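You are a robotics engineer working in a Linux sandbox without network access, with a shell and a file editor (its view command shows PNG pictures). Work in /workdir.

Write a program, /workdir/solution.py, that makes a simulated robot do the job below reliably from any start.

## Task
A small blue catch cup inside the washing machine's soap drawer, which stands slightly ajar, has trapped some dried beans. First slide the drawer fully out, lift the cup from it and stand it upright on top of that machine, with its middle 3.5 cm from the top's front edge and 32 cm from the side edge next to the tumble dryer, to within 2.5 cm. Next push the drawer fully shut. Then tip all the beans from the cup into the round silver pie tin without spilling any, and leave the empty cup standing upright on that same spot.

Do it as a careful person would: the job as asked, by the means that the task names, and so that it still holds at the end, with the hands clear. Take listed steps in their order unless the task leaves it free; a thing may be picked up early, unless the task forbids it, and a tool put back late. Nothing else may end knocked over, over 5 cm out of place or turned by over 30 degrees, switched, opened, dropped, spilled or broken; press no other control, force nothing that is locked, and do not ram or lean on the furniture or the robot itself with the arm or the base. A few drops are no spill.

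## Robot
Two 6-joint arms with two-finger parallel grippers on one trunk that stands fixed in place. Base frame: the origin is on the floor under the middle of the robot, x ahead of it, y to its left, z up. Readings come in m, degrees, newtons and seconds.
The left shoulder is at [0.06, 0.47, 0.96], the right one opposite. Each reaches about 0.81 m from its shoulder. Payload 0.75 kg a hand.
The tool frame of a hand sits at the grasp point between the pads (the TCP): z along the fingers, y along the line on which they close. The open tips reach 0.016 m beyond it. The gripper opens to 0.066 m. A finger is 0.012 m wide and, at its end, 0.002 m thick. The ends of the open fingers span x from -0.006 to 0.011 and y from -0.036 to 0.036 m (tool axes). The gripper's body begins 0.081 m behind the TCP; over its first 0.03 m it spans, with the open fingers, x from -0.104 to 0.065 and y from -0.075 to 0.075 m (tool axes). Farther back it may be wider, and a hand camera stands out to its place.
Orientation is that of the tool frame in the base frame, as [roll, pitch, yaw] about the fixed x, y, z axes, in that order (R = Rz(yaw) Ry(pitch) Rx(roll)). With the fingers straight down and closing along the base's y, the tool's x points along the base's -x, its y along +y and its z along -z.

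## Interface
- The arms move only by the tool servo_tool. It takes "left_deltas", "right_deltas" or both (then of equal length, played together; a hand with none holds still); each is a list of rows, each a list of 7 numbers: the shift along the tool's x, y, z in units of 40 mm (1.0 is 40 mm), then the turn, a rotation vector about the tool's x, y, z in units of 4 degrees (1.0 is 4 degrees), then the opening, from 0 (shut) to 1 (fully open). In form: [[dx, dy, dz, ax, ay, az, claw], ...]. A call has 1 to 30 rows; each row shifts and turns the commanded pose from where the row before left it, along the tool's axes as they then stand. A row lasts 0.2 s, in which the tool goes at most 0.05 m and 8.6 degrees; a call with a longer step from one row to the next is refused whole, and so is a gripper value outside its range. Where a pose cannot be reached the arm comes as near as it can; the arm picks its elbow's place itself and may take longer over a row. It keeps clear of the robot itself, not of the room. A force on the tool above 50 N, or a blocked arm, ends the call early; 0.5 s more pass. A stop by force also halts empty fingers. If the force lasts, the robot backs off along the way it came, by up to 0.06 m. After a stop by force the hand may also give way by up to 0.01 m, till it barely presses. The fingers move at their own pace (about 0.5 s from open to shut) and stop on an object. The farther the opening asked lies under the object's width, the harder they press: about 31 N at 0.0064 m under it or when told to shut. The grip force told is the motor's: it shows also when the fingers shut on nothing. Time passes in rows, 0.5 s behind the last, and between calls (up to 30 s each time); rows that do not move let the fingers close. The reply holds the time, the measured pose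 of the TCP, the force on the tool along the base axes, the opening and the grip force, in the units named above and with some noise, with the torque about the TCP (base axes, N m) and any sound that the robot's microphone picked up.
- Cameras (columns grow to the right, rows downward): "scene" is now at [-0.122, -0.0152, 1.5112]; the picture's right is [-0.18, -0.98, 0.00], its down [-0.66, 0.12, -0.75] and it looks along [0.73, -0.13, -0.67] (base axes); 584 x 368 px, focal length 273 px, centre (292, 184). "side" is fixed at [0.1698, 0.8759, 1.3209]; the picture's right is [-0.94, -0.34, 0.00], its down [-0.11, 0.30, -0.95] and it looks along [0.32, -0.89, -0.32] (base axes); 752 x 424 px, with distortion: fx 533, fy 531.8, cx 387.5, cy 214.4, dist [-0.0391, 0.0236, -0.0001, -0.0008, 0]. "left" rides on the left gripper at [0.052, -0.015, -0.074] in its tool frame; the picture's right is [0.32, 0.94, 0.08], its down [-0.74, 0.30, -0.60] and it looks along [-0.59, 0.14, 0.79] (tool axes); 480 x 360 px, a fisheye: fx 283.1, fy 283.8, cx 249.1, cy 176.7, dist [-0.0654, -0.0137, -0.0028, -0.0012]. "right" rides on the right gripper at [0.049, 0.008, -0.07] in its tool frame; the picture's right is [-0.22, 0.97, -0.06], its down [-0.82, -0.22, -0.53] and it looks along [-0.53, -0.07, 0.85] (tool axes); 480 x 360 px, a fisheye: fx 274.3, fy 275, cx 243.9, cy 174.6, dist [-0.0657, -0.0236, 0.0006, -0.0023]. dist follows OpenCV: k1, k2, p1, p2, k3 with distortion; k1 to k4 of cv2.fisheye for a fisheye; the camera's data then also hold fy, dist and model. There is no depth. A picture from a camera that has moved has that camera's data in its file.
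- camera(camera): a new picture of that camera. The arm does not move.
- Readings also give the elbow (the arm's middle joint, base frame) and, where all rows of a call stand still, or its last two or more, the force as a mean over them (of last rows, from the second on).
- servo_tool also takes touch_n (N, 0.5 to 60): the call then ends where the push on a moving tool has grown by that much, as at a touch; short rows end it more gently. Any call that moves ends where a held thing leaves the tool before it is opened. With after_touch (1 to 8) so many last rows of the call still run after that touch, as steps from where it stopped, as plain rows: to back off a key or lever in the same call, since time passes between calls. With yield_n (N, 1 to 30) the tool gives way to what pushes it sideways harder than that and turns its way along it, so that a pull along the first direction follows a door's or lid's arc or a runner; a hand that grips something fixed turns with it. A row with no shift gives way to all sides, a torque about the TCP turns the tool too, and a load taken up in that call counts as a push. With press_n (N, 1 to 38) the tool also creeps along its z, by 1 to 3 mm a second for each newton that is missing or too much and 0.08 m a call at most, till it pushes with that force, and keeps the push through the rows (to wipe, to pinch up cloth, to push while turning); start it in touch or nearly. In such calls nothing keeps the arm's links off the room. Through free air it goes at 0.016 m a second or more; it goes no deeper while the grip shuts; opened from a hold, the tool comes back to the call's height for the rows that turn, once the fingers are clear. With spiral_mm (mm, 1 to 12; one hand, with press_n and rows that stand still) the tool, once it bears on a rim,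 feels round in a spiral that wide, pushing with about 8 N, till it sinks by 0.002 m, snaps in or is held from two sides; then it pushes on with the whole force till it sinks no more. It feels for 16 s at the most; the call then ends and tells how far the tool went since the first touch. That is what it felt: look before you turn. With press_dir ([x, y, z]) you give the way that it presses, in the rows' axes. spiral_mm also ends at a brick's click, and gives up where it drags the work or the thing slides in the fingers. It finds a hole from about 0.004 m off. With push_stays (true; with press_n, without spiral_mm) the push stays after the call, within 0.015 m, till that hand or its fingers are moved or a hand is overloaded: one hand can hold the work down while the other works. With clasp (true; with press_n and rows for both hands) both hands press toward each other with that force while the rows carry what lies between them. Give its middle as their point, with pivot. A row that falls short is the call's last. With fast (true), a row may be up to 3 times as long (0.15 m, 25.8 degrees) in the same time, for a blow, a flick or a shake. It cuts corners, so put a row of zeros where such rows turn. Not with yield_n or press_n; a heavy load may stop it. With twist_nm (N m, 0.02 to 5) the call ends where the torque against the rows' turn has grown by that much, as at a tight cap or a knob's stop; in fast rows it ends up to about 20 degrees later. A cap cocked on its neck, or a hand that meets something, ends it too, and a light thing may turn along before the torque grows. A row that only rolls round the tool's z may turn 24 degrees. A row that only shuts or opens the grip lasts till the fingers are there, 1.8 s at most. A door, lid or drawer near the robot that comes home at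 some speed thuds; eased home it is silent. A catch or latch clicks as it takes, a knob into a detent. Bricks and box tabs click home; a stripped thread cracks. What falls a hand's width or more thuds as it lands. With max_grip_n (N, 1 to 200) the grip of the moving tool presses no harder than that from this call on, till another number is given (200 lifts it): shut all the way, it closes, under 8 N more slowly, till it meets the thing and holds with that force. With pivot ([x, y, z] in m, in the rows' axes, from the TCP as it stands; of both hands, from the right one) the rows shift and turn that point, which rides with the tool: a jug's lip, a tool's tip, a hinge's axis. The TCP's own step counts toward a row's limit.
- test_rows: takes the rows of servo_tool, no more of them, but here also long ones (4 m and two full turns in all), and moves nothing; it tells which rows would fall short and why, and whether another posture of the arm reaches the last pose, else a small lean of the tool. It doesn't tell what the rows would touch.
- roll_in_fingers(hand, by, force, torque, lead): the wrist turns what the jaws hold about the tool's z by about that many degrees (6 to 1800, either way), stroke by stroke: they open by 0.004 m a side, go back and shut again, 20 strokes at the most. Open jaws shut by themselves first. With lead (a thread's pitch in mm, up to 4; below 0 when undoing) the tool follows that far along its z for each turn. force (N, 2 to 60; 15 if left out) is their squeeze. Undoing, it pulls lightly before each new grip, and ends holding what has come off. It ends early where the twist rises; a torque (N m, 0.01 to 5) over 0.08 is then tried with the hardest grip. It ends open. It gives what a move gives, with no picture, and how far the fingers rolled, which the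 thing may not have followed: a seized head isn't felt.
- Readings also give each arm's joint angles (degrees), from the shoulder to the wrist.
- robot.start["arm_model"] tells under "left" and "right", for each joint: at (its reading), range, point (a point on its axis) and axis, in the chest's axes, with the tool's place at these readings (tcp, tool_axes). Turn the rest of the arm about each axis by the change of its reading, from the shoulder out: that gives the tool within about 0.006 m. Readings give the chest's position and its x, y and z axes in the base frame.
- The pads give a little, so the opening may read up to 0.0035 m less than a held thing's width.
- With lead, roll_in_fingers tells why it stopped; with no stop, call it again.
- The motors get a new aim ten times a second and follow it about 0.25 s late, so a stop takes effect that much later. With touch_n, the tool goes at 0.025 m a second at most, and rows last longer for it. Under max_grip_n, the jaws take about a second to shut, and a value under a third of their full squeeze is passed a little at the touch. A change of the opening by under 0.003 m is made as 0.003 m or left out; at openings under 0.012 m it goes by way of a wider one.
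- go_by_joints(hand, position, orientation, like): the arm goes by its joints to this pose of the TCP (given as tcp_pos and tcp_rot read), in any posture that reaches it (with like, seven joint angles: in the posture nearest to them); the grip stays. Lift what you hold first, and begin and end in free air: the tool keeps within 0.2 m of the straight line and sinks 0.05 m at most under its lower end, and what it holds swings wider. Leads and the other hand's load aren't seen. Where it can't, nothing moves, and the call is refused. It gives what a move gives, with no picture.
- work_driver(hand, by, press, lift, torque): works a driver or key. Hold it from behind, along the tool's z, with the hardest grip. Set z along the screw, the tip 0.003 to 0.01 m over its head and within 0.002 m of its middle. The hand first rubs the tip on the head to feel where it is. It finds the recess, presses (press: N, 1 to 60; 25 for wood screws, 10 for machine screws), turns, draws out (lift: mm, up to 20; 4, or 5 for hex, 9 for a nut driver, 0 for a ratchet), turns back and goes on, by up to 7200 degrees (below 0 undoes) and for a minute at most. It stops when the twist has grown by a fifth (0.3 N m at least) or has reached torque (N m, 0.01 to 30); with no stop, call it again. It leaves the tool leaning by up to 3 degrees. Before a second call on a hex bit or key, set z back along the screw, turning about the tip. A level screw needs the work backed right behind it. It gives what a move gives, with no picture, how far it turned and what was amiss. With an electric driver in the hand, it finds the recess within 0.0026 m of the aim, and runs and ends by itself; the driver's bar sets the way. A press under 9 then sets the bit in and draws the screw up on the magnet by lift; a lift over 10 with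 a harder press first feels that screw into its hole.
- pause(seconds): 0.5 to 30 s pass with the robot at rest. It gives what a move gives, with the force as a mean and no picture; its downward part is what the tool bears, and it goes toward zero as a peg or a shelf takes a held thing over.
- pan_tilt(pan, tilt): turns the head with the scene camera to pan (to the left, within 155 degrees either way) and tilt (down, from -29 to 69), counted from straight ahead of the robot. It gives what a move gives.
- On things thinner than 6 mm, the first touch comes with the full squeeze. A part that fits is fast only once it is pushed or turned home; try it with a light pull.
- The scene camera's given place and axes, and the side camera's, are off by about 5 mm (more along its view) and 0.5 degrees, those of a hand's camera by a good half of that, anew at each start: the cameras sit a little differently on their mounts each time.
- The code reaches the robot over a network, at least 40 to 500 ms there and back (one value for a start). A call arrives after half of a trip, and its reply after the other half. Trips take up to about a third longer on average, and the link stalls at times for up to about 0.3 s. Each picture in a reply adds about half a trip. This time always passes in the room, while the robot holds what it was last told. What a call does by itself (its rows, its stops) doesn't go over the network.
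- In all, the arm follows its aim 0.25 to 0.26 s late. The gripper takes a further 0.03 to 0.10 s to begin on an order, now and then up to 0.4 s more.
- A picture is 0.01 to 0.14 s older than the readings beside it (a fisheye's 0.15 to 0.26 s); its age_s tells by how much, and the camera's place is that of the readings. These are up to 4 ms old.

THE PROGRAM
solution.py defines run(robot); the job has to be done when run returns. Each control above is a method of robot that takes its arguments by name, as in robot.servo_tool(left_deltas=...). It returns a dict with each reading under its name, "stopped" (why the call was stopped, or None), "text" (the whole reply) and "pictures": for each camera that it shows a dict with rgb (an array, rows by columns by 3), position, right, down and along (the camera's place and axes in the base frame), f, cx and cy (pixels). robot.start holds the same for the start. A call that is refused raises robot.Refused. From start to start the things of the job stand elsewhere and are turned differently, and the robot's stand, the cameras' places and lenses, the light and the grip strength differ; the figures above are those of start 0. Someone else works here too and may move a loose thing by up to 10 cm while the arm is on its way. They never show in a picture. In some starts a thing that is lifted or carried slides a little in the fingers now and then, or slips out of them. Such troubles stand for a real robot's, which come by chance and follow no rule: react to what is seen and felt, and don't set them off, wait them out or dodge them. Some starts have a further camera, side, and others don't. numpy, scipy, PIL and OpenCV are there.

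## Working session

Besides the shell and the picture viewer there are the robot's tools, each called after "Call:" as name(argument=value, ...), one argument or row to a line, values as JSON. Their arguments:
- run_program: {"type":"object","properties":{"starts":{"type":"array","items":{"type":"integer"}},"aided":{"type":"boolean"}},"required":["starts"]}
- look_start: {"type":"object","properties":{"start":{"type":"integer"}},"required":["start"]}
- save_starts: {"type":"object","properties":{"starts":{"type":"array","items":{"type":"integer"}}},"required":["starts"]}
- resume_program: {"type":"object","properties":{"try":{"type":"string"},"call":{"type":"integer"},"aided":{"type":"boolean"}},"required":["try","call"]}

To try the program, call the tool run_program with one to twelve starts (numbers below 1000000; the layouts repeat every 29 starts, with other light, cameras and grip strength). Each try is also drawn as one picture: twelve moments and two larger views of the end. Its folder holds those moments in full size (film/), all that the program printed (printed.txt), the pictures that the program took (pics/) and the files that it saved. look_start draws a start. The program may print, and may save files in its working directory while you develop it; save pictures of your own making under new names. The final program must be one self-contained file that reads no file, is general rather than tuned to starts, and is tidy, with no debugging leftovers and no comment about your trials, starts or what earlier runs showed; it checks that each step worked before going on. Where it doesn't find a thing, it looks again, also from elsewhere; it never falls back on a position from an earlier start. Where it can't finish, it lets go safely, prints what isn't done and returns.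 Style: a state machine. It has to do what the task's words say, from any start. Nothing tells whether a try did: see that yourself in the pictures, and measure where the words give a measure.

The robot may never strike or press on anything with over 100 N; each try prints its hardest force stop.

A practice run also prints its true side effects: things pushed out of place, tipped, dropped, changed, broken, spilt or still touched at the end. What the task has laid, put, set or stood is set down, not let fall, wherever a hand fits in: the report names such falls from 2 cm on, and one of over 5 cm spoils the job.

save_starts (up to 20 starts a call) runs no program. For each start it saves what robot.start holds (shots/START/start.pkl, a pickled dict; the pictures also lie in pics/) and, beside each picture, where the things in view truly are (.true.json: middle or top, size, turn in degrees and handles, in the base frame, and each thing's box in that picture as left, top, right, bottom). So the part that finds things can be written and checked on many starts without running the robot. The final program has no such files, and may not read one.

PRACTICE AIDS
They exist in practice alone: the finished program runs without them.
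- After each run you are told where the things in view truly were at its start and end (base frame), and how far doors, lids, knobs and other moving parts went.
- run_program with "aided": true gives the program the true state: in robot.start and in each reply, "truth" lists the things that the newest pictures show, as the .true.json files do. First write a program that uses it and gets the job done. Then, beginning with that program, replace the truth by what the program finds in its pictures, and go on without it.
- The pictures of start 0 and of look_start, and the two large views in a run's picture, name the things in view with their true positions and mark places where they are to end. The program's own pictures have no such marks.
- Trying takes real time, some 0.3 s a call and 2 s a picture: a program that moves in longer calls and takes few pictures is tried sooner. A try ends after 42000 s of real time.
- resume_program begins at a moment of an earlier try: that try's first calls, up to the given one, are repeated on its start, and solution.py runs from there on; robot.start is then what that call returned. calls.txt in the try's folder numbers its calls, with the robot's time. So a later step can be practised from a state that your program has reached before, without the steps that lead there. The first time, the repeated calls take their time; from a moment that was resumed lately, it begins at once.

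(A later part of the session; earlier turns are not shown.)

```bash
cd /workdir && ls && wc -l src/*.py && cat dev.sh build.sh aided.py dbg_log.py
```

```text
aided.py
build.sh
dbg_log.py
dev.sh
ed.py
events.py
exp1.py
exp_head.py
geo.py
lag.py
lib.py
logs.py
mont.py
pics
runs
shots
solution.py
src
src_bak4
start0
summ.py
t_cup.py
t_dr2.py
t_dr3.py
t_drawer.py
t_fing.py
t_fing2.py
t_hold.py
t_lag.py
t_look.py
t_miss.py
t_mount.py
t_plan.py
t_push.py
t_ref.py
t_spot.py
t_spot2.py
t_tin.py
t_washer.py
trace.py
v
   11 src/00_head.py
  146 src/10_vision.py
   45 src/20_kin.py
  165 src/30_arm.py
  192 src/40_washer.py
   69 src/50_room.py
   98 src/60_finders.py
  452 src/70_job.py
 1178 total
#!/bin/bash
cd /workdir; ./build.sh; cat lib.py dbg_log.py aided.py > solution.py; python -c "import solution"
#!/bin/bash
cd /workdir; (cat src/00_head.py; echo "DEBUG={}"; cat src/[1-9]*.py) > lib.py
class Watched(Job):
    def __getattribute__(s,n):
        f=object.__getattribute__(s,n)
        if n in('choose_pinch','choose_carry','choose_push','choose_pour','look_for_cup','look_for_tin','cup_from_hand','look_at_drawer','take_cup','stand_cup','let_go'):
            def g(*a):
                r=f(*a);s.robot.notes.append((len(s.robot.log),n,repr(r),None if s.cup is None else np.array(s.cup),s.tin,tuple(s.washer or ()),DEBUG.get('score'),DEBUG.get('share')));return r
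            return g
        return f
def run(robot):
    robot=Logged(robot);robot.notes=[]
    try: Watched(robot).run()
    finally: robot.save();pickle.dump(robot.notes,open('notes.pkl','wb'))

import pickle
class Logged:
    def __init__(s,robot): s.robot=robot;s.start=robot.start;s.Refused=robot.Refused;s.log=[]
    def __getattr__(s,name):
        def call(**kw):
            r=getattr(s.robot,name)(**kw);s.log.append((name,kw,r));return r
        return call
    def save(s): pickle.dump(s.log,open('log.pkl','wb'))
def mframe(T):
    top=T['washing machine top'];d=T['washing machine soap drawer']
    s=(top['size'][0]+top['size'][1])/1.11
    c=np.array(top['top']);h=np.array(d['handles'][0])
    loc=np.array([-0.3031-d['now']/s,0.190])
    v=(h-c)[:2];yaw=np.arctan2(v[1],v[0])-np.arctan2(loc[1],loc[0]);yaw=np.degrees((yaw+np.pi)%(2*np.pi)-np.pi)
    return c+s*turn([0,0,yaw])@[-0.27,0.30,0],yaw,s
```

```bash
cd /workdir && cat src/00_head.py src/10_vision.py src/20_kin.py src/30_arm.py
```

```text
from collections import namedtuple
from contextlib import suppress
from itertools import product

import cv2
import numpy as np
from scipy import ndimage
from scipy.spatial.transform import Rotation

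UP = np.array([0.0, 0.0, 1.0])

# ---------------------------------------------------------------- geometry helpers

def unit(v):
    v = np.asarray(v, float)
    return v / np.maximum(np.linalg.norm(v, axis=-1, keepdims=True), 1e-12)


def turn(vector):
    """Rotation matrix of a rotation vector given in degrees."""
    return Rotation.from_rotvec(np.asarray(vector, float), degrees=True).as_matrix()


def turn_vector(matrix):
    return Rotation.from_matrix(matrix).as_rotvec(degrees=True)


def angle_between(a, b):
    return float(np.degrees(np.arccos(np.clip(unit(a) @ unit(b), -1, 1))))


def circle(radius, count):
    """Points of a level circle about the origin."""
    a = np.linspace(0, 2 * np.pi, count, endpoint=False)
    return radius * np.stack([np.cos(a), np.sin(a), 0 * a], 1)


def grid(*axes):
    return np.stack(np.meshgrid(*axes, indexing="ij"), -1).reshape(-1, len(axes))


# ---------------------------------------------------------------- pictures

class View:
    """A picture with its camera, and maps of its log brightness and its blueness."""

    def __init__(self, picture):
        self.position = np.array(picture["position"], float)
        axes = np.stack([picture[k] for k in ("right", "down", "along")], 1)
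        self.axes = Rotation.from_matrix(axes).as_matrix()
        self.focal = np.array([picture["f"], picture.get("fy", picture["f"])])
        self.centre = np.array([picture["cx"], picture["cy"]]) - 0.5
        self.bend = picture["dist"] if picture.get("model") == "fisheye" else None
        rgb = cv2.GaussianBlur(np.asarray(picture["rgb"], np.float32), (0, 0), 0.7)
        grey = rgb.mean(2)
        bright = (grey >= np.percentile(grey, 85)) & (grey <= np.percentile(grey, 97))
        self.rgb = rgb / np.maximum(np.median(rgb[bright], 0), 1)
        red, blue = self.rgb[..., 0], self.rgb[..., 2]
        self.light = np.log(self.rgb.mean(2) + 0.12)
        self.blue = (blue - red) / (blue + red + 0.1)
        self.usable = np.zeros(grey.shape, np.float32)
        self.usable[2:-2, 2:-2] = 1
        if self.bend is not None:
            rows, columns = np.indices(grey.shape)
            self.usable[np.hypot(columns - self.centre[0], rows - self.centre[1]) > 0.88 * self.focal[0]] = 0

    def hide(self, points, margin):
        """Leave out the part of the picture that a body with these corners covers."""
        hull = cv2.convexHull(self.project(points).astype(np.int32))
        cv2.fillConvexPoly(self.usable, hull, 0)
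        cv2.polylines(self.usable, [hull], True, 0, 2 * margin)

    def _bent(self, angle):
        return angle * (1 + sum(k * angle ** (2 * i + 2) for i, k in enumerate(self.bend)))

    def project(self, points):
        local = (np.asarray(points, float) - self.position) @ self.axes
        across, depth = local[..., :2], local[..., 2:]
        if self.bend is None:
            return self.centre + self.focal * across / np.maximum(depth, 1e-3)
        angle = np.arctan2(np.linalg.norm(across, axis=-1, keepdims=True), depth)
        radius = self._bent(np.minimum(angle, 1.15)) + 3 * np.maximum(angle - 1.15, 0)
        return self.centre + self.focal * unit(across) * radius

    def rays(self, pixels):
        across = (np.asarray(pixels, float) - self.centre) / self.focal
        radius = np.linalg.norm(across, axis=-1, keepdims=True)
        table = np.linspace(0, 1.3, 200)
        angle = np.arctan(radius) if self.bend is None else np.interp(radius, self._bent(table), table)
        return np.concatenate([unit(across) * np.sin(angle), np.cos(angle)], -1) @ self.axes.T

    def on_level(self, pixels, height):
        rays = self.rays(pixels)
        return self.position + rays * (height - self.position[2]) / np.minimum(rays[..., 2:], -1e-3)


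def sample(image, pixels):
    return ndimage.map_coordinates(image, [pixels[..., 1], pixels[..., 0]], order=1, mode="nearest")


def find_edges(view, image, pixels, normals, reach):
    """Offset (px) and strength of the steepest fall of image along each normal."""
    steps = np.arange(-reach - 1.5, reach + 1.51, 0.5)
    probes = pixels[:, None] + normals[:, None] * steps[None, :, None]
    profile, usable = sample(image, probes), sample(view.usable, probes) > 0.99
    fall = (profile[:, :-4] - profile[:, 4:]) * (usable[:, :-4] & usable[:, 4:])
    steps = steps[2:-2]
    best = 1 + np.argmax((fall * (1 - 0.5 * (steps / (reach + 1)) ** 2))[:, 1:-1], 1)
    before, peak, after = (fall[np.arange(len(fall)), best + i] for i in (-1, 0, 1))
    shift = np.clip(0.5 * (after - before) / np.maximum(2 * peak - before - after, 1e-6), -1, 1)
    return steps[best] + 0.5 * shift, peak


Fit = namedtuple("Fit", "values support seen")


def fit_outline(view, outline, start, spread, reaches):
    """Fit a model's outline to the edges of a picture.

    outline(values) lists (map, faint, points, outer): the map falls by at least faint on the way
    from each point toward its outer neighbour. spread is how far each value may stray from start.
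    The result holds, for each part, the share of its visible points that lie on an edge and the
    share of its points that are visible.
    """
    start, spread = np.asarray(start, float), np.asarray(spread, float)
    change = np.zeros(len(start))

    def pixels_of(change):
        return view.project(np.concatenate([part[2] for part in outline(start + change * spread)]))

    for reach in reaches:
        targets, normals, weights, visible = [], [], [], []
        for image, faint, points, outer in outline(start + change * spread):
            pixels = view.project(points)
            along = unit(np.gradient(pixels, axis=0))
            normal = np.stack([along[:, 1], -along[:, 0]], 1)
            normal *= np.where(np.sum(normal * (view.project(outer) - pixels), 1) < 0, -1, 1)[:, None]
            offset, strength = find_edges(view, image, pixels, normal, reach)
            visible.append(sample(view.usable, pixels) > 0.99)
            weights.append(np.clip(strength / faint - 0.5, 0, 1) * visible[-1])
            targets.append(pixels + normal * offset[:, None])
            normals.append(normal)
        target, normal, weight = (np.concatenate(a) for a in (targets, normals, weights))
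        slack = max(0.25 * reach, 0.6)

        def misses(change):
            return np.sum((pixels_of(change) - target) * normal, 1)

        for _ in range(5):
            miss = misses(change)
            slopes = np.stack([(misses(change + step) - miss) / 0.01 for step in 0.01 * np.eye(len(start))], 1)
            trust = weight / (slack ** 2 + miss ** 2)
            stiffness = slopes.T @ (slopes * trust[:, None]) + np.eye(len(start))
            change = change - np.linalg.solve(stiffness, slopes.T @ (trust * miss) + change)
    on_edge = np.split((np.abs(misses(change)) < 1.2) & (weight > 0.4), np.cumsum([len(v) for v in visible])[:-1])
    support = np.array([hit.sum() / max(seen.sum(), 1) for hit, seen in zip(on_edge, visible)])
    return Fit(start + change * spread, support, np.array([seen.mean() for seen in visible]))
# ---------------------------------------------------------------- arm kinematics

SHOULDER = {"left": np.array([0.06, 0.47, 0.96]), "right": np.array([0.06, -0.47, 0.96])}
UPPER_ARM, FOREARM, HAND, CROOK = 0.3059, 0.3, 0.1997, 11.23
STOOP, TWIST, BEND = 1, 3, 4
MOST_STOOP = 67
READING_SIGN = {"left": np.array([-1, 1, 1, -1, 1, -1]), "right": np.ones(6)}
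TOOL_AT_ZERO = turn([0, 90, 0])

Pose = namedtuple("Pose", "position axes")


def forward(side, joints):
    heading, shoulder, elbow = joints[:3]
    upper = Rotation.from_euler("ZY", [heading, shoulder + CROOK - 90], degrees=True).as_matrix()
    fore = Rotation.from_euler("ZY", [heading, shoulder + elbow - 90], degrees=True).as_matrix()
    axes = fore @ Rotation.from_euler("XYX", joints[3:], degrees=True).as_matrix() @ TOOL_AT_ZERO
    return Pose(SHOULDER[side] + UPPER_ARM * upper[:, 0] + FOREARM * fore[:, 0] + HAND * axes[:, 2], axes)


def stretch(side, pose):
    """Distance from the shoulder to the wrist."""
    return float(np.linalg.norm(pose.position - HAND * pose.axes[:, 2] - SHOULDER[side]))


def bearing_of(vector):
    return float(np.degrees(np.arctan2(vector[1], vector[0])))


def inverse(side, pose):
    """Joint angles of a pose, with the elbow up and the forearm rolled as little as can be."""
    wrist = pose.position - HAND * pose.axes[:, 2] - SHOULDER[side]
    span = np.clip(np.linalg.norm(wrist), 0.05, UPPER_ARM + FOREARM - 0.0015)
    heading, rise = bearing_of(wrist), bearing_of([np.hypot(*wrist[:2]), wrist[2]])
    lift = np.degrees(np.arccos((UPPER_ARM ** 2 + span ** 2 - FOREARM ** 2) / (2 * UPPER_ARM * span)))
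    dip = np.degrees(np.arccos((FOREARM ** 2 + span ** 2 - UPPER_ARM ** 2) / (2 * FOREARM * span))) - rise
    shoulder = 90 - rise - lift - CROOK
    hand = Rotation.from_euler("ZY", [heading, dip], degrees=True).as_matrix().T @ pose.axes @ TOOL_AT_ZERO.T
    ahead, aside, down = hand[:, 0] * [1, 1, -1]
    twist = (bearing_of([down, aside]) + 90) % 180 - 90 if abs(aside) > 0.012 or abs(down) > 0.2 else 0.0
    bend = bearing_of([ahead, down * np.cos(np.radians(twist)) + aside * np.sin(np.radians(twist))])
    rest = Rotation.from_euler("XY", [twist, bend], degrees=True).as_matrix().T @ hand
    return np.array([heading, shoulder, dip - shoulder + 90, twist, bend, bearing_of(rest[1:, 1])])


def grip_axes(bearing, lean):
    """Tool axes of a hand whose wrist leans from upright toward a bearing, its camera on the low side."""
    return turn([0, 0, bearing + 180]) @ turn([0, 180 - lean, 0])


def shifted(pose, shift):
    return Pose(pose.position + shift, pose.axes)


def backed(pose, distance):
    return shifted(pose, -distance * pose.axes[:, 2])


def moved_to(side, pose, position):
    """The pose taken to another position, turned as far as the arm swings on the way."""
    swing = bearing_of(position - SHOULDER[side]) - bearing_of(pose.position - SHOULDER[side])
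    return Pose(position, turn([0, 0, swing]) @ pose.axes)


def through(side, poses, step=0.025, step_angle=5.0):
    """Poses along the straight ways from each pose to the next; the first is left out."""
    way = []
    for start, end in zip(poses, poses[1:]):
        shift = end.position - start.position
        twist = turn_vector(moved_to(side, start, end.position).axes.T @ end.axes)
        angle = np.linalg.norm(turn_vector(start.axes.T @ end.axes))
        count = int(np.ceil(max(np.linalg.norm(shift) / step, angle / step_angle, 1e-6)))
        for share in np.arange(1, count + 1) / count:
            pose = moved_to(side, start, start.position + share * shift)
            way.append(Pose(pose.position, pose.axes @ turn(share * twist)))
    return way


# ---------------------------------------------------------------- moving an arm

MOST_LAG = np.array([2.0, 4.0, 3.0, 1.0, 1.5, 1.0])


class Setback(Exception):
    """A step did not work out."""


class Arm:
    """One arm. Its joints trail their aim, so the aim leads each by the lag seen in that direction."""

    def __init__(self, robot, side):
        self.robot, self.side = robot, side
        self.clicks = 0
        self._read(robot.start)
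        self.aim = self.pose
        self.aim_known = True
        self.claw = 1.0
        self.eye = (robot.start["pictures"][side]["position"] - self.pose.position) @ self.pose.axes
        self.eye_error = mounting_error(View(robot.start["pictures"][side]), self.pose, self.width)
        self.lag_rising = np.array([0.25, -0.2, -0.1, 0.15, 0.0, 0.15])
        self.lag_falling = np.array([-0.25, -2.2, -0.75, -0.15, -0.3, -0.15])

    def _read(self, reply):
        side = self.side
        axes = Rotation.from_euler("xyz", reply[side + "_tcp_rot"], degrees=True).as_matrix()
        self.pose = Pose(np.array(reply[side + "_tcp_pos"]), axes)
        self.elbow = np.array(reply[side + "_elbow"])
        self.width = reply[side + "_width"]
        self.clicks += "click" in str(reply.get("heard"))

    def _play(self, aims, **options):
        """Send the aims as rows; tell whether all of them ran in full."""
        aims = through(self.side, [self.aim] + aims, 0.045, 7.5)
        for first in range(0, len(aims), 30):
            rows, last = [], self.aim
            for aim in aims[first:first + 30]:
                shift = last.axes.T @ (aim.position - last.position) / 0.04
                swing = turn_vector(last.axes.T @ aim.axes) / 4
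                rows.append([*shift.tolist(), *swing.tolist(), self.claw])
                last = aim
            reply = self.robot.servo_tool(**{self.side + "_deltas": rows}, **options)
            self._read(reply)
            if reply["stopped"] or "out of reach" in reply["text"]:
                self.aim = self.pose
                return False
            self.aim = last
        return True

    def _hop(self, aim):
        """Go to an aim by the joints; tell whether the arm got there."""
        joints = inverse(self.side, aim)
        aim = forward(self.side, joints)
        reply = self.robot.go_by_joints(
            hand=self.side, position=aim.position.tolist(),
            orientation=Rotation.from_matrix(aim.axes).as_euler("xyz", degrees=True).tolist(),
            like=np.insert(joints * READING_SIGN[self.side], 2, 0).tolist())
        self._read(reply)
        self.aim, self.aim_known = self.pose if reply["stopped"] else aim, True
        return not reply["stopped"]

    def _travel(self, aims, goal, within):
        """Rows need a known aim to count from and a bent wrist to steer by; else the arm hops by its joints."""
        straight = [abs(inverse(self.side, aim)[BEND]) < 8 for aim in [self.aim] + aims]
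        if any(straight) or not self.aim_known:
            ran = all(self._hop(aim) for aim in aims[::-4][::-1])
        else:
            ran = self._play(aims + aims[-1:])
        if not ran or np.linalg.norm(self.pose.position - goal) > within:
            raise Setback(f"the {self.side} hand was held up on its way")

    def swing(self, pose):
        """Go a long way through free air."""
        if not self._hop(pose):
            raise Setback(f"the {self.side} arm was held up on its way")

    def follow(self, poses, step=0.025, step_angle=5.0, touching=False):
        """Go straight from pose to pose. A hand that is touching something may fall farther short."""
        joints = inverse(self.side, self.pose)
        lag = np.clip(inverse(self.side, self.aim) - joints, -MOST_LAG, MOST_LAG)
        run = np.zeros(6)
        aims = []
        for pose in through(self.side, [self.pose] + list(poses), step, step_angle):
            change = inverse(self.side, pose) - joints
            joints = joints + change
            run = np.where(run * change >= 0, run + change, change)
            wanted = np.where(change > 0, self.lag_rising, self.lag_falling)
            lag = lag + (wanted - lag) * np.minimum(np.abs(change) / 0.2, 1)
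            aims.append(forward(self.side, joints + lag))
        self._travel(aims, poses[-1].position, 0.06 if touching else 0.03)
        seen = joints + lag - inverse(self.side, self.pose)
        gain = 0.3 * (np.abs(seen - lag) < 1.2) * (not touching)
        self.lag_rising += gain * (run > 1) * (seen - self.lag_rising)
        self.lag_falling += gain * (run < -1) * (seen - self.lag_falling)

    def advance(self, position, run_up=False, within=0.04):
        """Go on to a nearby position with the lag as it is; a run-up frees joints that stick."""
        end = self.aim.position + position - self.pose.position
        back, aside = -self.aim.axes[:, 2], unit(np.cross(UP, position - SHOULDER[self.side]))
        for place in [end + 0.03 * back + 0.008 * aside] * run_up + [end]:
            aims = through(self.side, [self.aim, moved_to(self.side, self.aim, place)], 0.008)
            self._travel(aims, place - end + position, within)

    def press(self, direction, force):
        """Creep along a direction, pushing with that force; tell whether the hand came to stand or something clicked."""
        self.aim_known = False
        for _ in range(5):
            before, clicks = self.pose.position, self.clicks
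            if not self._play([self.aim] * 6, press_n=force, press_dir=(self.aim.axes.T @ direction).tolist()):
                return False
            gone = (self.pose.position - before) @ direction
            self.aim = shifted(self.aim, gone * direction)
            if gone < 0.0012 or self.clicks > clicks:
                return True
        return False

    def view(self):
        """A new picture from the hand's camera, its place set right by the fingers, and these left out."""
        view = View(self.robot.camera(camera=self.side)["pictures"][self.side])
        if self.eye_error is None:
            self.eye_error = mounting_error(view, self.pose, self.width)
        if self.eye_error is not None:
            view.position -= self.pose.axes @ self.eye_error
        hide_fingers(view, self.pose, self.width)
        return view

    def set_claw(self, width, force=None):
        self.claw = width / FULL_WIDTH
        self._play([self.aim] * 3, **({"max_grip_n": force} if force else {}))
```

```bash
cd /workdir && cat src/40_washer.py src/50_room.py src/60_finders.py
```

```text
# ---------------------------------------------------------------- the hand's shape

FULL_WIDTH, TIP = 0.066, 0.016
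# Cross sections of a finger: distance from its tip, its span in x, its inner and outer face in y.
FINGER = np.array([[0.000, -0.001, 0.0095, 0.000, 0.002], [0.045, -0.0163, 0.0167, 0.004, 0.025],
                   [0.052, -0.027, 0.024, 0.004, 0.027], [0.062, -0.031, 0.027, 0.005, 0.029],
                   [0.072, -0.025, 0.019, 0.005, 0.029], [0.090, -0.022, 0.019, 0.007, 0.029]])


def finger_points(width, sign, along):
    low, high, inner, outer = (np.interp(along, FINGER[:, 0], column) for column in FINGER.T[1:])
    return np.concatenate([np.stack([x, sign * (width / 2 + y), TIP - along], 1)
                           for x in (low, (low + high) / 2, high) for y in (inner, outer)])


def finger_edges(width):
    """The outline of the fingers' ends as the hand's camera sees it: points and their neighbours on the finger."""
    edges = []
    for sign in (-1, 1):
        along = np.linspace(0, 0.028, 15)
        low, high, inner = (np.interp(along, FINGER[:, 0], column) for column in FINGER.T[1:4])
        far, near = (np.stack([x, sign * (width / 2 + y), TIP - along], 1) for x, y in ((low, inner), (high, 0.555 * along)))
        end = np.linspace(far[0], near[0], 7)[1:-1]
        edges += [(far[1:], far[1:] + [0.001, 0, 0]), (near[1:], near[1:] - [0.001, 0, 0]), (end, end + [0, sign * 0.001, 0])]
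    return edges


def mounting_error(view, pose, width):
    """How far the given place of a hand's camera is off, in the tool's axes, told by the fingers; or None."""
    edges = finger_edges(width)
    steps = np.arange(-0.009, 0.0091, 0.0015)
    shifts = grid(steps, steps, steps)
    edge, beside = (view.project(pose.position + (np.concatenate(points) + shifts[:, None]) @ pose.axes.T)
                    for points in zip(*edges))
    across = 3.5 * unit(beside - edge)
    scores = np.clip(sample(view.light, edge - across) - sample(view.light, edge + across), 0, 0.6).mean(1)

    def outline(shift):
        return [(view.light, 0.25, *(pose.position + (points + shift) @ pose.axes.T for points in pair)) for pair in edges]

    fit = fit_outline(view, outline, shifts[scores.argmax()], [0.003] * 3, [4, 3, 2])
    DEBUG.update(fit=fit)
    return fit.values if fit.support.mean() > 0.75 else None


def hide_fingers(view, pose, width):
    for sign, along in product((-1, 1), zip(FINGER[:-1, 0], FINGER[1:, 0])):
        view.hide(pose.position + finger_points(width, sign, np.array(along)) @ pose.axes.T, 5)


def hide_arm(view, arm):
    cube = grid(*[[-0.028, 0.028]] * 3)
    wrist = backed(arm.pose, HAND).position
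    for points in (hand_points(arm.pose, arm.width), np.concatenate([wrist + cube, arm.elbow + cube]),
                   np.concatenate([arm.elbow + cube, SHOULDER[arm.side] + cube])):
        view.hide(points, 2)


# ---------------------------------------------------------------- the washing machine
# Its own axes start at the top's front corner next to the dryer: x backward, y left, z up.
# The measures are those of a machine of size 1; the size is found from the pictures.

HEIGHT, WIDTH, DEPTH = 0.85, 0.60, 0.55
PANEL_X, PLATE_BACK_X, PLATE_TOP_Z, PLATE_RIGHT_Y = -0.008, 0.010, -0.026, -0.218
HANDLE_TOP_Z, TRAVEL, AJAR = -0.088, 0.20, 0.04
WALL_YS, WALL_TOP_Z, DRAWER_FLOOR_Z = (-0.025, -0.111, -0.155, -0.197), -0.033, -0.109
DIAL, DIAL_RADIUS = np.array([-0.029, -0.295, -0.0735]), 0.0175
DISPLAY_YS, DISPLAY_ZS = (-0.428, -0.566), (-0.0365, -0.0655)


class Washer(namedtuple("Washer", "origin yaw size opening")):
    """Where the machine stands, how large it is and how far its drawer is out."""

    @property
    def axes(self):
        c, s = np.cos(np.radians(self.yaw)), np.sin(np.radians(self.yaw))
        return np.array([[c, -s, 0], [s, c, 0], [0, 0, 1]])

    def at(self, local):
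        return self.origin + self.size * np.asarray(local, float) @ self.axes.T

    def local(self, points):
        return (points - self.origin) @ self.axes / self.size


def dark_marks(opening):
    """The dark parts of the front: rows of dark points, each between two bright ones."""
    gap = PLATE_BACK_X - opening
    marks = [
        ([gap / 2, -0.04, PLATE_TOP_Z], [gap / 2, -0.19, PLATE_TOP_Z], [-gap / 2, 0, 0.014], [gap / 2 - 0.012, 0, 0]),
        ([PANEL_X, -0.45, -0.051], [PANEL_X, -0.545, -0.051], [0, 0, 0.03], [0, 0, -0.03]),
        (DIAL + [0, 0.008, 0], DIAL - [0, 0.008, 0], [0, 0.04, 0], [0, -0.04, 0]),
        ([0, 0.018, -0.05], [0, 0.018, -0.3], [0, -0.045, 0], [-0.02, 0.06, 0]),
        ([0, -0.3, -0.33], [0, -0.3, -0.40], [0, 0.27, 0.1], [0, -0.27, 0.1])]
    return np.array([[np.linspace(a, b, 8) + side for side in (np.zeros(3), one, other)] for a, b, one, other in marks])


def mark_contrast(view, points):
    """How well dark_marks placed at these points match the picture."""
    pixels = np.clip(np.rint(view.project(points)), 0, np.array(view.light.shape[::-1]) - 1).astype(int)
    light, usable = (image[pixels[..., 1], pixels[..., 0]] for image in (view.light, view.usable))
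    contrast = np.minimum(light[..., 1, :], light[..., 2, :]) - light[..., 0, :]
    return (np.clip(contrast, -0.2, 0.6) * usable.min(-2)).mean(-1)


def washer_edges(opening):
    """Edges with white on one side and something darker on the other: points and their dark neighbours."""
    gap = PLATE_BACK_X - opening
    (left, right), (top, bottom) = DISPLAY_YS, DISPLAY_ZS
    lines = [
        ([0, -0.03, -0.025], [0, -0.19, -0.025], [0, 0, -1], 24),
        ([gap, -0.03, PLATE_TOP_Z], [gap, -0.19, PLATE_TOP_Z], [1, 0, 0], 24),
        ([PANEL_X, left - 0.01, top], [PANEL_X, right + 0.01, top], [0, 0, -1], 12),
        ([PANEL_X, left - 0.01, bottom], [PANEL_X, right + 0.01, bottom], [0, 0, 1], 12),
        ([PANEL_X, left, top - 0.007], [PANEL_X, left, bottom + 0.007], [0, -1, 0], 4),
        ([PANEL_X, right, top - 0.007], [PANEL_X, right, bottom + 0.007], [0, 1, 0], 4),
        ([0.015, 0, -0.004], [0.45, 0, -0.004], [0, 1, 0], 24),
        ([0.015, -WIDTH, -0.004], [0.45, -WIDTH, -0.004], [0, -1, 0], 16),
        ([0, 0, -0.22], [0, 0, -0.42], [0, 1, 0], 10),
        ([0, -WIDTH, -0.14], [0, -WIDTH, -0.42], [0, -1, 0], 10)]
    edges = [(np.linspace(a, b, n), np.linspace(a, b, n) + 0.003 * np.array(dark)) for a, b, dark, n in lines]
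    ring = circle(DIAL_RADIUS, 16)[:, ::-1]
    return edges + [(DIAL + ring, DIAL + 0.8 * ring)]


def fit_washer(view, guess, pivot, twist, spread, reaches):
    """Fit shift, yaw, size, drawer opening and the camera's twist about the pivot."""
    def washer_of(v):
        return Washer(guess.origin + v[:3] + UP * HEIGHT * (v[4] - guess.size), v[3], v[4], v[5])

    def outline(v):
        washer, twisted = washer_of(v), turn(v[6:])
        return [(view.light, 0.12, *(pivot + (washer.at(p) - pivot) @ twisted for p in edge))
                for edge in washer_edges(washer.opening)]

    fit = fit_outline(view, outline, [0, 0, 0, guess.yaw, guess.size, guess.opening, *twist], spread, reaches)
    return washer_of(fit.values), fit


def find_washer(view):
    """The washing machine in a picture of the head's camera, or None. The gap of its drawer tells it from the dryer."""
    dials = grid(np.arange(0.25, 0.85, 0.008), np.arange(-0.6, 0.45, 0.01), [HEIGHT + DIAL[2]])
    marks = dark_marks(AJAR) - DIAL
    guesses = []
    for yaw in range(-60, 61, 2):
        turned = marks @ turn([0, 0, yaw]).T
        likely = dials[np.argsort(-mark_contrast(view, dials[:, None, None] + turned[0]))[:800]]
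        scores = np.average(mark_contrast(view, likely[:, None, None, None] + turned), 1, [2, 1, 1, 1, 1])
        guesses.append((scores.max(), Washer(likely[scores.argmax()] - turn([0, 0, yaw]) @ DIAL, yaw, 1.0, AJAR)))
    spread = [0.04, 0.03, 0.002, 3, 0.04, 0.01, 0.2, 0.2, 0.2]
    fits = [fit_washer(view, guess, view.position, np.zeros(3), spread, [8, 6, 4, 3, 2])
            for _, guess in sorted(guesses, key=lambda guess: -guess[0])[:3]]
    washer, fit = max(fits, key=lambda found: found[1].support @ found[1].seen)
    DEBUG.update(best=max(g[0] for g in guesses), fit=fit)
    return washer if fit.support[:2].min() > 0.5 and fit.support[2:4].mean() > 0.4 else None


def refine_washer(view, tcp, guess):
    """The machine's place as a hand sees it from near the drawer, or None."""
    twists = grid(np.arange(-12, 12.1, 1.5), np.arange(-12, 12.1, 1.5), [-4, 0, 4]) @ view.axes.T
    turns = turn(twists)
    scores = -np.sum(twists ** 2, 1) / 15
    for points, dark in washer_edges(guess.opening):
        edge, beside = (view.project(tcp + (guess.at(p) - tcp) @ turns) for p in (points, dark))
        across = 5 * unit(beside - edge)
        fall = sample(view.light, edge - across) - sample(view.light, edge + across)
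        scores += np.sum(np.clip(fall, -0.2, 0.5) * sample(view.usable, edge), 1)
    spread = [0.01, 0.01, 0.008, 0.3, 0.002, 0.001, 4, 4, 4]
    washer, fit = fit_washer(view, guess, tcp, twists[scores.argmax()], spread, [16, 12, 8, 5, 3, 3])
    DEBUG.update(fit=fit)
    return washer if fit.support[:2].min() > 0.4 and fit.seen[:2].min() > 0.3 else None


def drawer_opening(view, washer):
    """How far the drawer is out: 0 if no gap shows, None if it can't be told.

    Its partitions stripe the picture from the machine's front to the plain top of its front plate.
    """
    gaps, across = np.arange(0.008, TRAVEL + 0.02, 0.001), np.linspace(-0.03, -0.195, 34)
    pixels = view.project(washer.at(grid(-gaps, across, [PLATE_TOP_Z]))).reshape(len(gaps), len(across), 2)
    light = sample(view.light, pixels)
    stripes = ndimage.uniform_filter1d(np.abs(np.diff(light)).mean(1), 9)
    plate = np.argmax(stripes < 0.021)
    DEBUG.update(score=stripes[:max(plate - 12, 1)].min(), second=stripes[plate:plate + 15].min())
    if stripes[plate] >= 0.021 or sample(view.usable, pixels[:plate + 1]).mean() < 0.95:
        return None
    if plate < 5:
        return 0.0
    brightening = np.percentile(ndimage.gaussian_filter1d(light, 3, axis=0, order=1), 30, axis=1)
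    first = max(plate - 16, 0)
    return float(PLATE_BACK_X + gaps[first + np.argmax(brightening[first:plate + 2])])

# ---------------------------------------------------------------- keeping clear of things

DECK_FRONT, DECK_TOP = 0.18, 0.833
CUP_RADIUS, CUP_HEIGHT, GRIP_HEIGHT = 0.0278, 0.05, 0.037
TIN_RADIUS, TIN_HEIGHT = 0.115, 0.037
# Points on the gripper's rail, its camera, the bracket opposite and its wrist, in tool axes.
HAND_BODY = np.concatenate([
    grid([-0.025, 0.025], np.linspace(-0.075, 0.075, 7), [-0.078, -0.092, -0.106]),
    grid([0.06], [-0.025, 0, 0.025], [-0.066]), grid([0.065], [-0.025, 0, 0.025], [-0.081, -0.11]),
    grid([-0.06, -0.085, -0.11], [-0.025, 0.025], [-0.095, -0.135]),
    grid([-0.035, 0.035], [-0.035, 0.035], [-0.15, -0.2])])


def box_distance(points, low, high):
    beyond = np.maximum(low - points, points - high)
    return np.linalg.norm(np.maximum(beyond, 0), axis=-1) + np.minimum(beyond.max(-1), 0)


def machine_boxes(opening):
    """Lowest and highest corners of the washer, its controls, the dryer and the drawer's parts."""
    gap = PLATE_BACK_X - opening
    return np.array([
        [[0, -WIDTH, -HEIGHT], [DEPTH, 0, 0]],
        [[DIAL[0], -WIDTH, -HEIGHT], [0, DIAL[1] + 0.025, DIAL[2] + 0.025]],
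        [[-0.02, 0.05, -HEIGHT], [DEPTH, 0.05 + WIDTH, 0]],
        [[gap, WALL_YS[0] - 0.003, -0.12], [0.02, WALL_YS[0] + 0.003, WALL_TOP_Z]],
        [[gap, WALL_YS[-1] - 0.003, -0.12], [0.02, WALL_YS[1] + 0.002, WALL_TOP_Z]],
        [[PANEL_X - opening - 0.027, -0.17, -0.12], [gap, -0.05, HANDLE_TOP_Z]],
        [[PANEL_X - opening, PLATE_RIGHT_Y, -0.125], [gap, 0, PLATE_TOP_Z]]])


def hand_points(pose, width):
    along = np.linspace(0, 0.09, 13)
    shape = np.concatenate([HAND_BODY, finger_points(width, 1, along), finger_points(width, -1, along)])
    return pose.position + shape @ pose.axes.T


def clearance(poses, width, washer, tin):
    """The least distance of a hand in these poses from the machines, the tin and the robot's deck."""
    points = np.concatenate([hand_points(pose, width) for pose in poses])
    boxes = machine_boxes(washer.opening)
    machines = box_distance(washer.local(points)[:, None], boxes[:, 0], boxes[:, 1])
    deck = box_distance(points, np.array([-1, -1, 0]), np.array([DECK_FRONT, 1, DECK_TOP]))
    polar = np.stack([np.linalg.norm((points - tin)[:, :2], axis=1), (points - tin)[:, 2]], 1)
    dish = box_distance(polar, np.array([-1, 0.01]), washer.size * np.array([TIN_RADIUS, TIN_HEIGHT]))
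    return float(min(machines.min(), deck.min(), dish.min()))


def reaches(side, poses, limit=0.594):
    return all(stretch(side, pose) <= limit and inverse(side, pose)[STOOP] <= MOST_STOOP for pose in poses)


def runs_smoothly(side, poses):
    """Whether the arm reaches all along this way with its wrist well bent."""
    way = poses[:1] + through(side, poses, 0.04, 10)
    joints = np.abs([inverse(side, pose) for pose in way])
    return reaches(side, way) and joints[:, BEND].min() > 15 and joints[:, TWIST].max() < 80


def facing(side, point, lean):
    """A hand at this point that leans toward its shoulder."""
    return Pose(point, grip_axes(bearing_of(SHOULDER[side] - point), lean))


def along_drawer(washer, side, lean, tilt):
    """Axes of a hand that closes along the drawer; it leans to its own side and tilts toward the robot."""
    return washer.axes @ turn([0, -tilt, 0]) @ grip_axes(90 if side == "left" else -90, lean)


# ---------------------------------------------------------------- the cup and the tin

def arc(first, last, count):
    """Level unit vectors from one bearing to another."""
    a = np.radians(np.linspace(first, last, count))
    return np.stack([np.cos(a), np.sin(a), 0 * a], 1)


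def toward_eye(view, places):
    """For each place, as rows: the level direction to the camera, the one across it, and up."""
    near = unit((view.position - places) * [1, 1, 0])
    return np.stack([near, np.cross(UP, near), UP + 0 * near], -2)


def cup_edges(view, foot, size):
    """The edges that an upright cup shows, in the axes of toward_eye: map, faint, points, way outward."""
    radius, top = size * CUP_RADIUS, size * CUP_HEIGHT * UP
    sight = view.position - foot - top
    graze = np.degrees(np.arccos(min(radius / np.linalg.norm(sight[:2]), 0.9)))
    near, far = arc(-graze, graze, 16), arc(graze, 360 - graze, 24)
    skyline = far if sight[2] > 0 else near
    edges = [(view.blue, 0.1, radius * skyline + top, skyline * (sight[2] > 0) + UP * (unit(sight)[2] < 0.5))]
    if unit(sight)[2] > 0.5 and view.bend is not None:
        ring = circle(1, 36)
        edges += [(view.blue, 0.1, radius * near + top, near), (view.light, 0.15, 0.88 * radius * ring + top, -ring)]
    if unit(sight)[2] < 0.85:
        rises = np.linspace(0.15, 0.9, 10)[:, None] * top
        edges += [(view.blue, 0.12, radius * out + rises, out) for out in (near[0], near[-1])]
        edges += [(view.blue, 0.12, radius * near[3:-3], near[3:-3] - UP)]
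    return edges


def find_cup(view, places, size, doubt):
    """The middle of the cup's foot, if it stands near one of these places, or None.

    doubt is how far its height may be off that of the places.
    """
    wall = grid([0], [-1, 1], [0.3, 0.5, 0.7])
    inside = np.concatenate([circle(0.92, 14) + 0.96 * UP, circle(0.5, 4) + 0.9 * UP, wall * [1, 0.7, 1]])
    far, near = arc(70, 290, 8), arc(-40, 40, 4)
    outside = np.concatenate([1.12 * far + 1.06 * UP, 1.3 * far + 1.15 * UP, wall * [1, 1.2, 1], wall * [1, 1.4, 1],
                              1.15 * near - 0.12 * UP])
    shape = size * np.array([CUP_RADIUS, CUP_RADIUS, CUP_HEIGHT])
    blue = np.clip(view.blue, 0.05, 0.35) * view.usable
    within, around = (sample(blue, view.project(places[:, None] + (points * shape) @ toward_eye(view, places))).mean(1)
                      for points in (inside, outside))
    best = np.argmax(within - around)
    DEBUG.update(score=(within - around)[best])
    if within[best] - around[best] < 0.1:
        return None
    foot, frame = places[best], toward_eye(view, places[best])
    edges = cup_edges(view, foot, size)

    def outline(values):
        def placed(points):
            swollen = points + values[5] * (points - CUP_HEIGHT / 2 * UP) / CUP_RADIUS
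            return values[:3] + GRIP_HEIGHT * UP + (swollen @ frame - GRIP_HEIGHT * UP) @ turn([*values[3:5], 0]).T
        return [(image, faint, placed(points), placed(points + 0.002 * out)) for image, faint, points, out in edges]

    pixel = np.linalg.norm(view.position - foot) / view.focal[0]
    reaches = np.maximum(np.array([0.005, 0.003, 0.002, 0.0012]) / pixel, 2).round()
    fit = fit_outline(view, outline, [*foot, 0, 0, -pixel], [0.01, 0.01, doubt, 300 * doubt, 300 * doubt, pixel], reaches)
    DEBUG.update(fit=fit, outline=outline(fit.values))
    return fit.values[:3] if np.sum(fit.support * fit.seen) > 0.8 else None


def find_tin(view, washer, last_seen=None):
    """The middle of the tin's foot, or None. Its rim shows as a sharp edge all round, mostly darker within."""
    places = washer.at(grid(np.arange(0, DEPTH - 0.05, 0.003), np.arange(-WIDTH + 0.03, 0.1, 0.003), [0]))
    ring = circle(washer.size * TIN_RADIUS, 48) + washer.size * TIN_HEIGHT * UP
    pixels = view.project(places[:, None] + ring)
    along = unit(np.roll(pixels, -1, 1) - np.roll(pixels, 1, 1))
    slope = np.stack([sample(image, pixels) for image in np.gradient(view.light)[::-1]], -1)
    outward = slope[..., 1] * along[..., 0] - slope[..., 0] * along[..., 1]
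    square = np.abs(outward) / (np.linalg.norm(slope, axis=-1) + 1e-4)
    match = np.clip(np.maximum(outward, -0.7 * outward) / 0.05, 0, np.where(outward > 0, 1, 0.7)) * square ** 12
    seen = sample(view.usable, pixels)
    scores = np.sum(match * seen, 1) / np.maximum(seen.sum(1), 30)
    if last_seen is not None:
        scores += 0.06 * (np.linalg.norm(places - last_seen, axis=1) < 0.012)
    best = np.argmax(scores)
    near = np.linalg.norm(places - places[best], axis=1) < 0.02
    DEBUG.update(score=scores[best], second=scores[~near].max())
    found = np.average(places[near], 0, np.maximum(scores[near] - 0.85 * scores[best], 0) + 1e-9)
    DEBUG.update(outline=[(0, 0, found + ring)])
    return found if scores[best] > 0.35 else None


def holds_beans(view, foot, size):
    """Whether something red lies on the floor of the cup, seen from straight above."""
    steps = np.linspace(-0.7, 0.7, 57)
    floor = grid(steps, steps, [0.2])
    floor = floor[np.linalg.norm(floor[:, :2], axis=1) < 0.7]
    share = np.mean(sample(view.blue, view.project(foot + size * CUP_RADIUS * floor)) < -0.1)
    DEBUG.update(share=share)
    return share > 0.006
```

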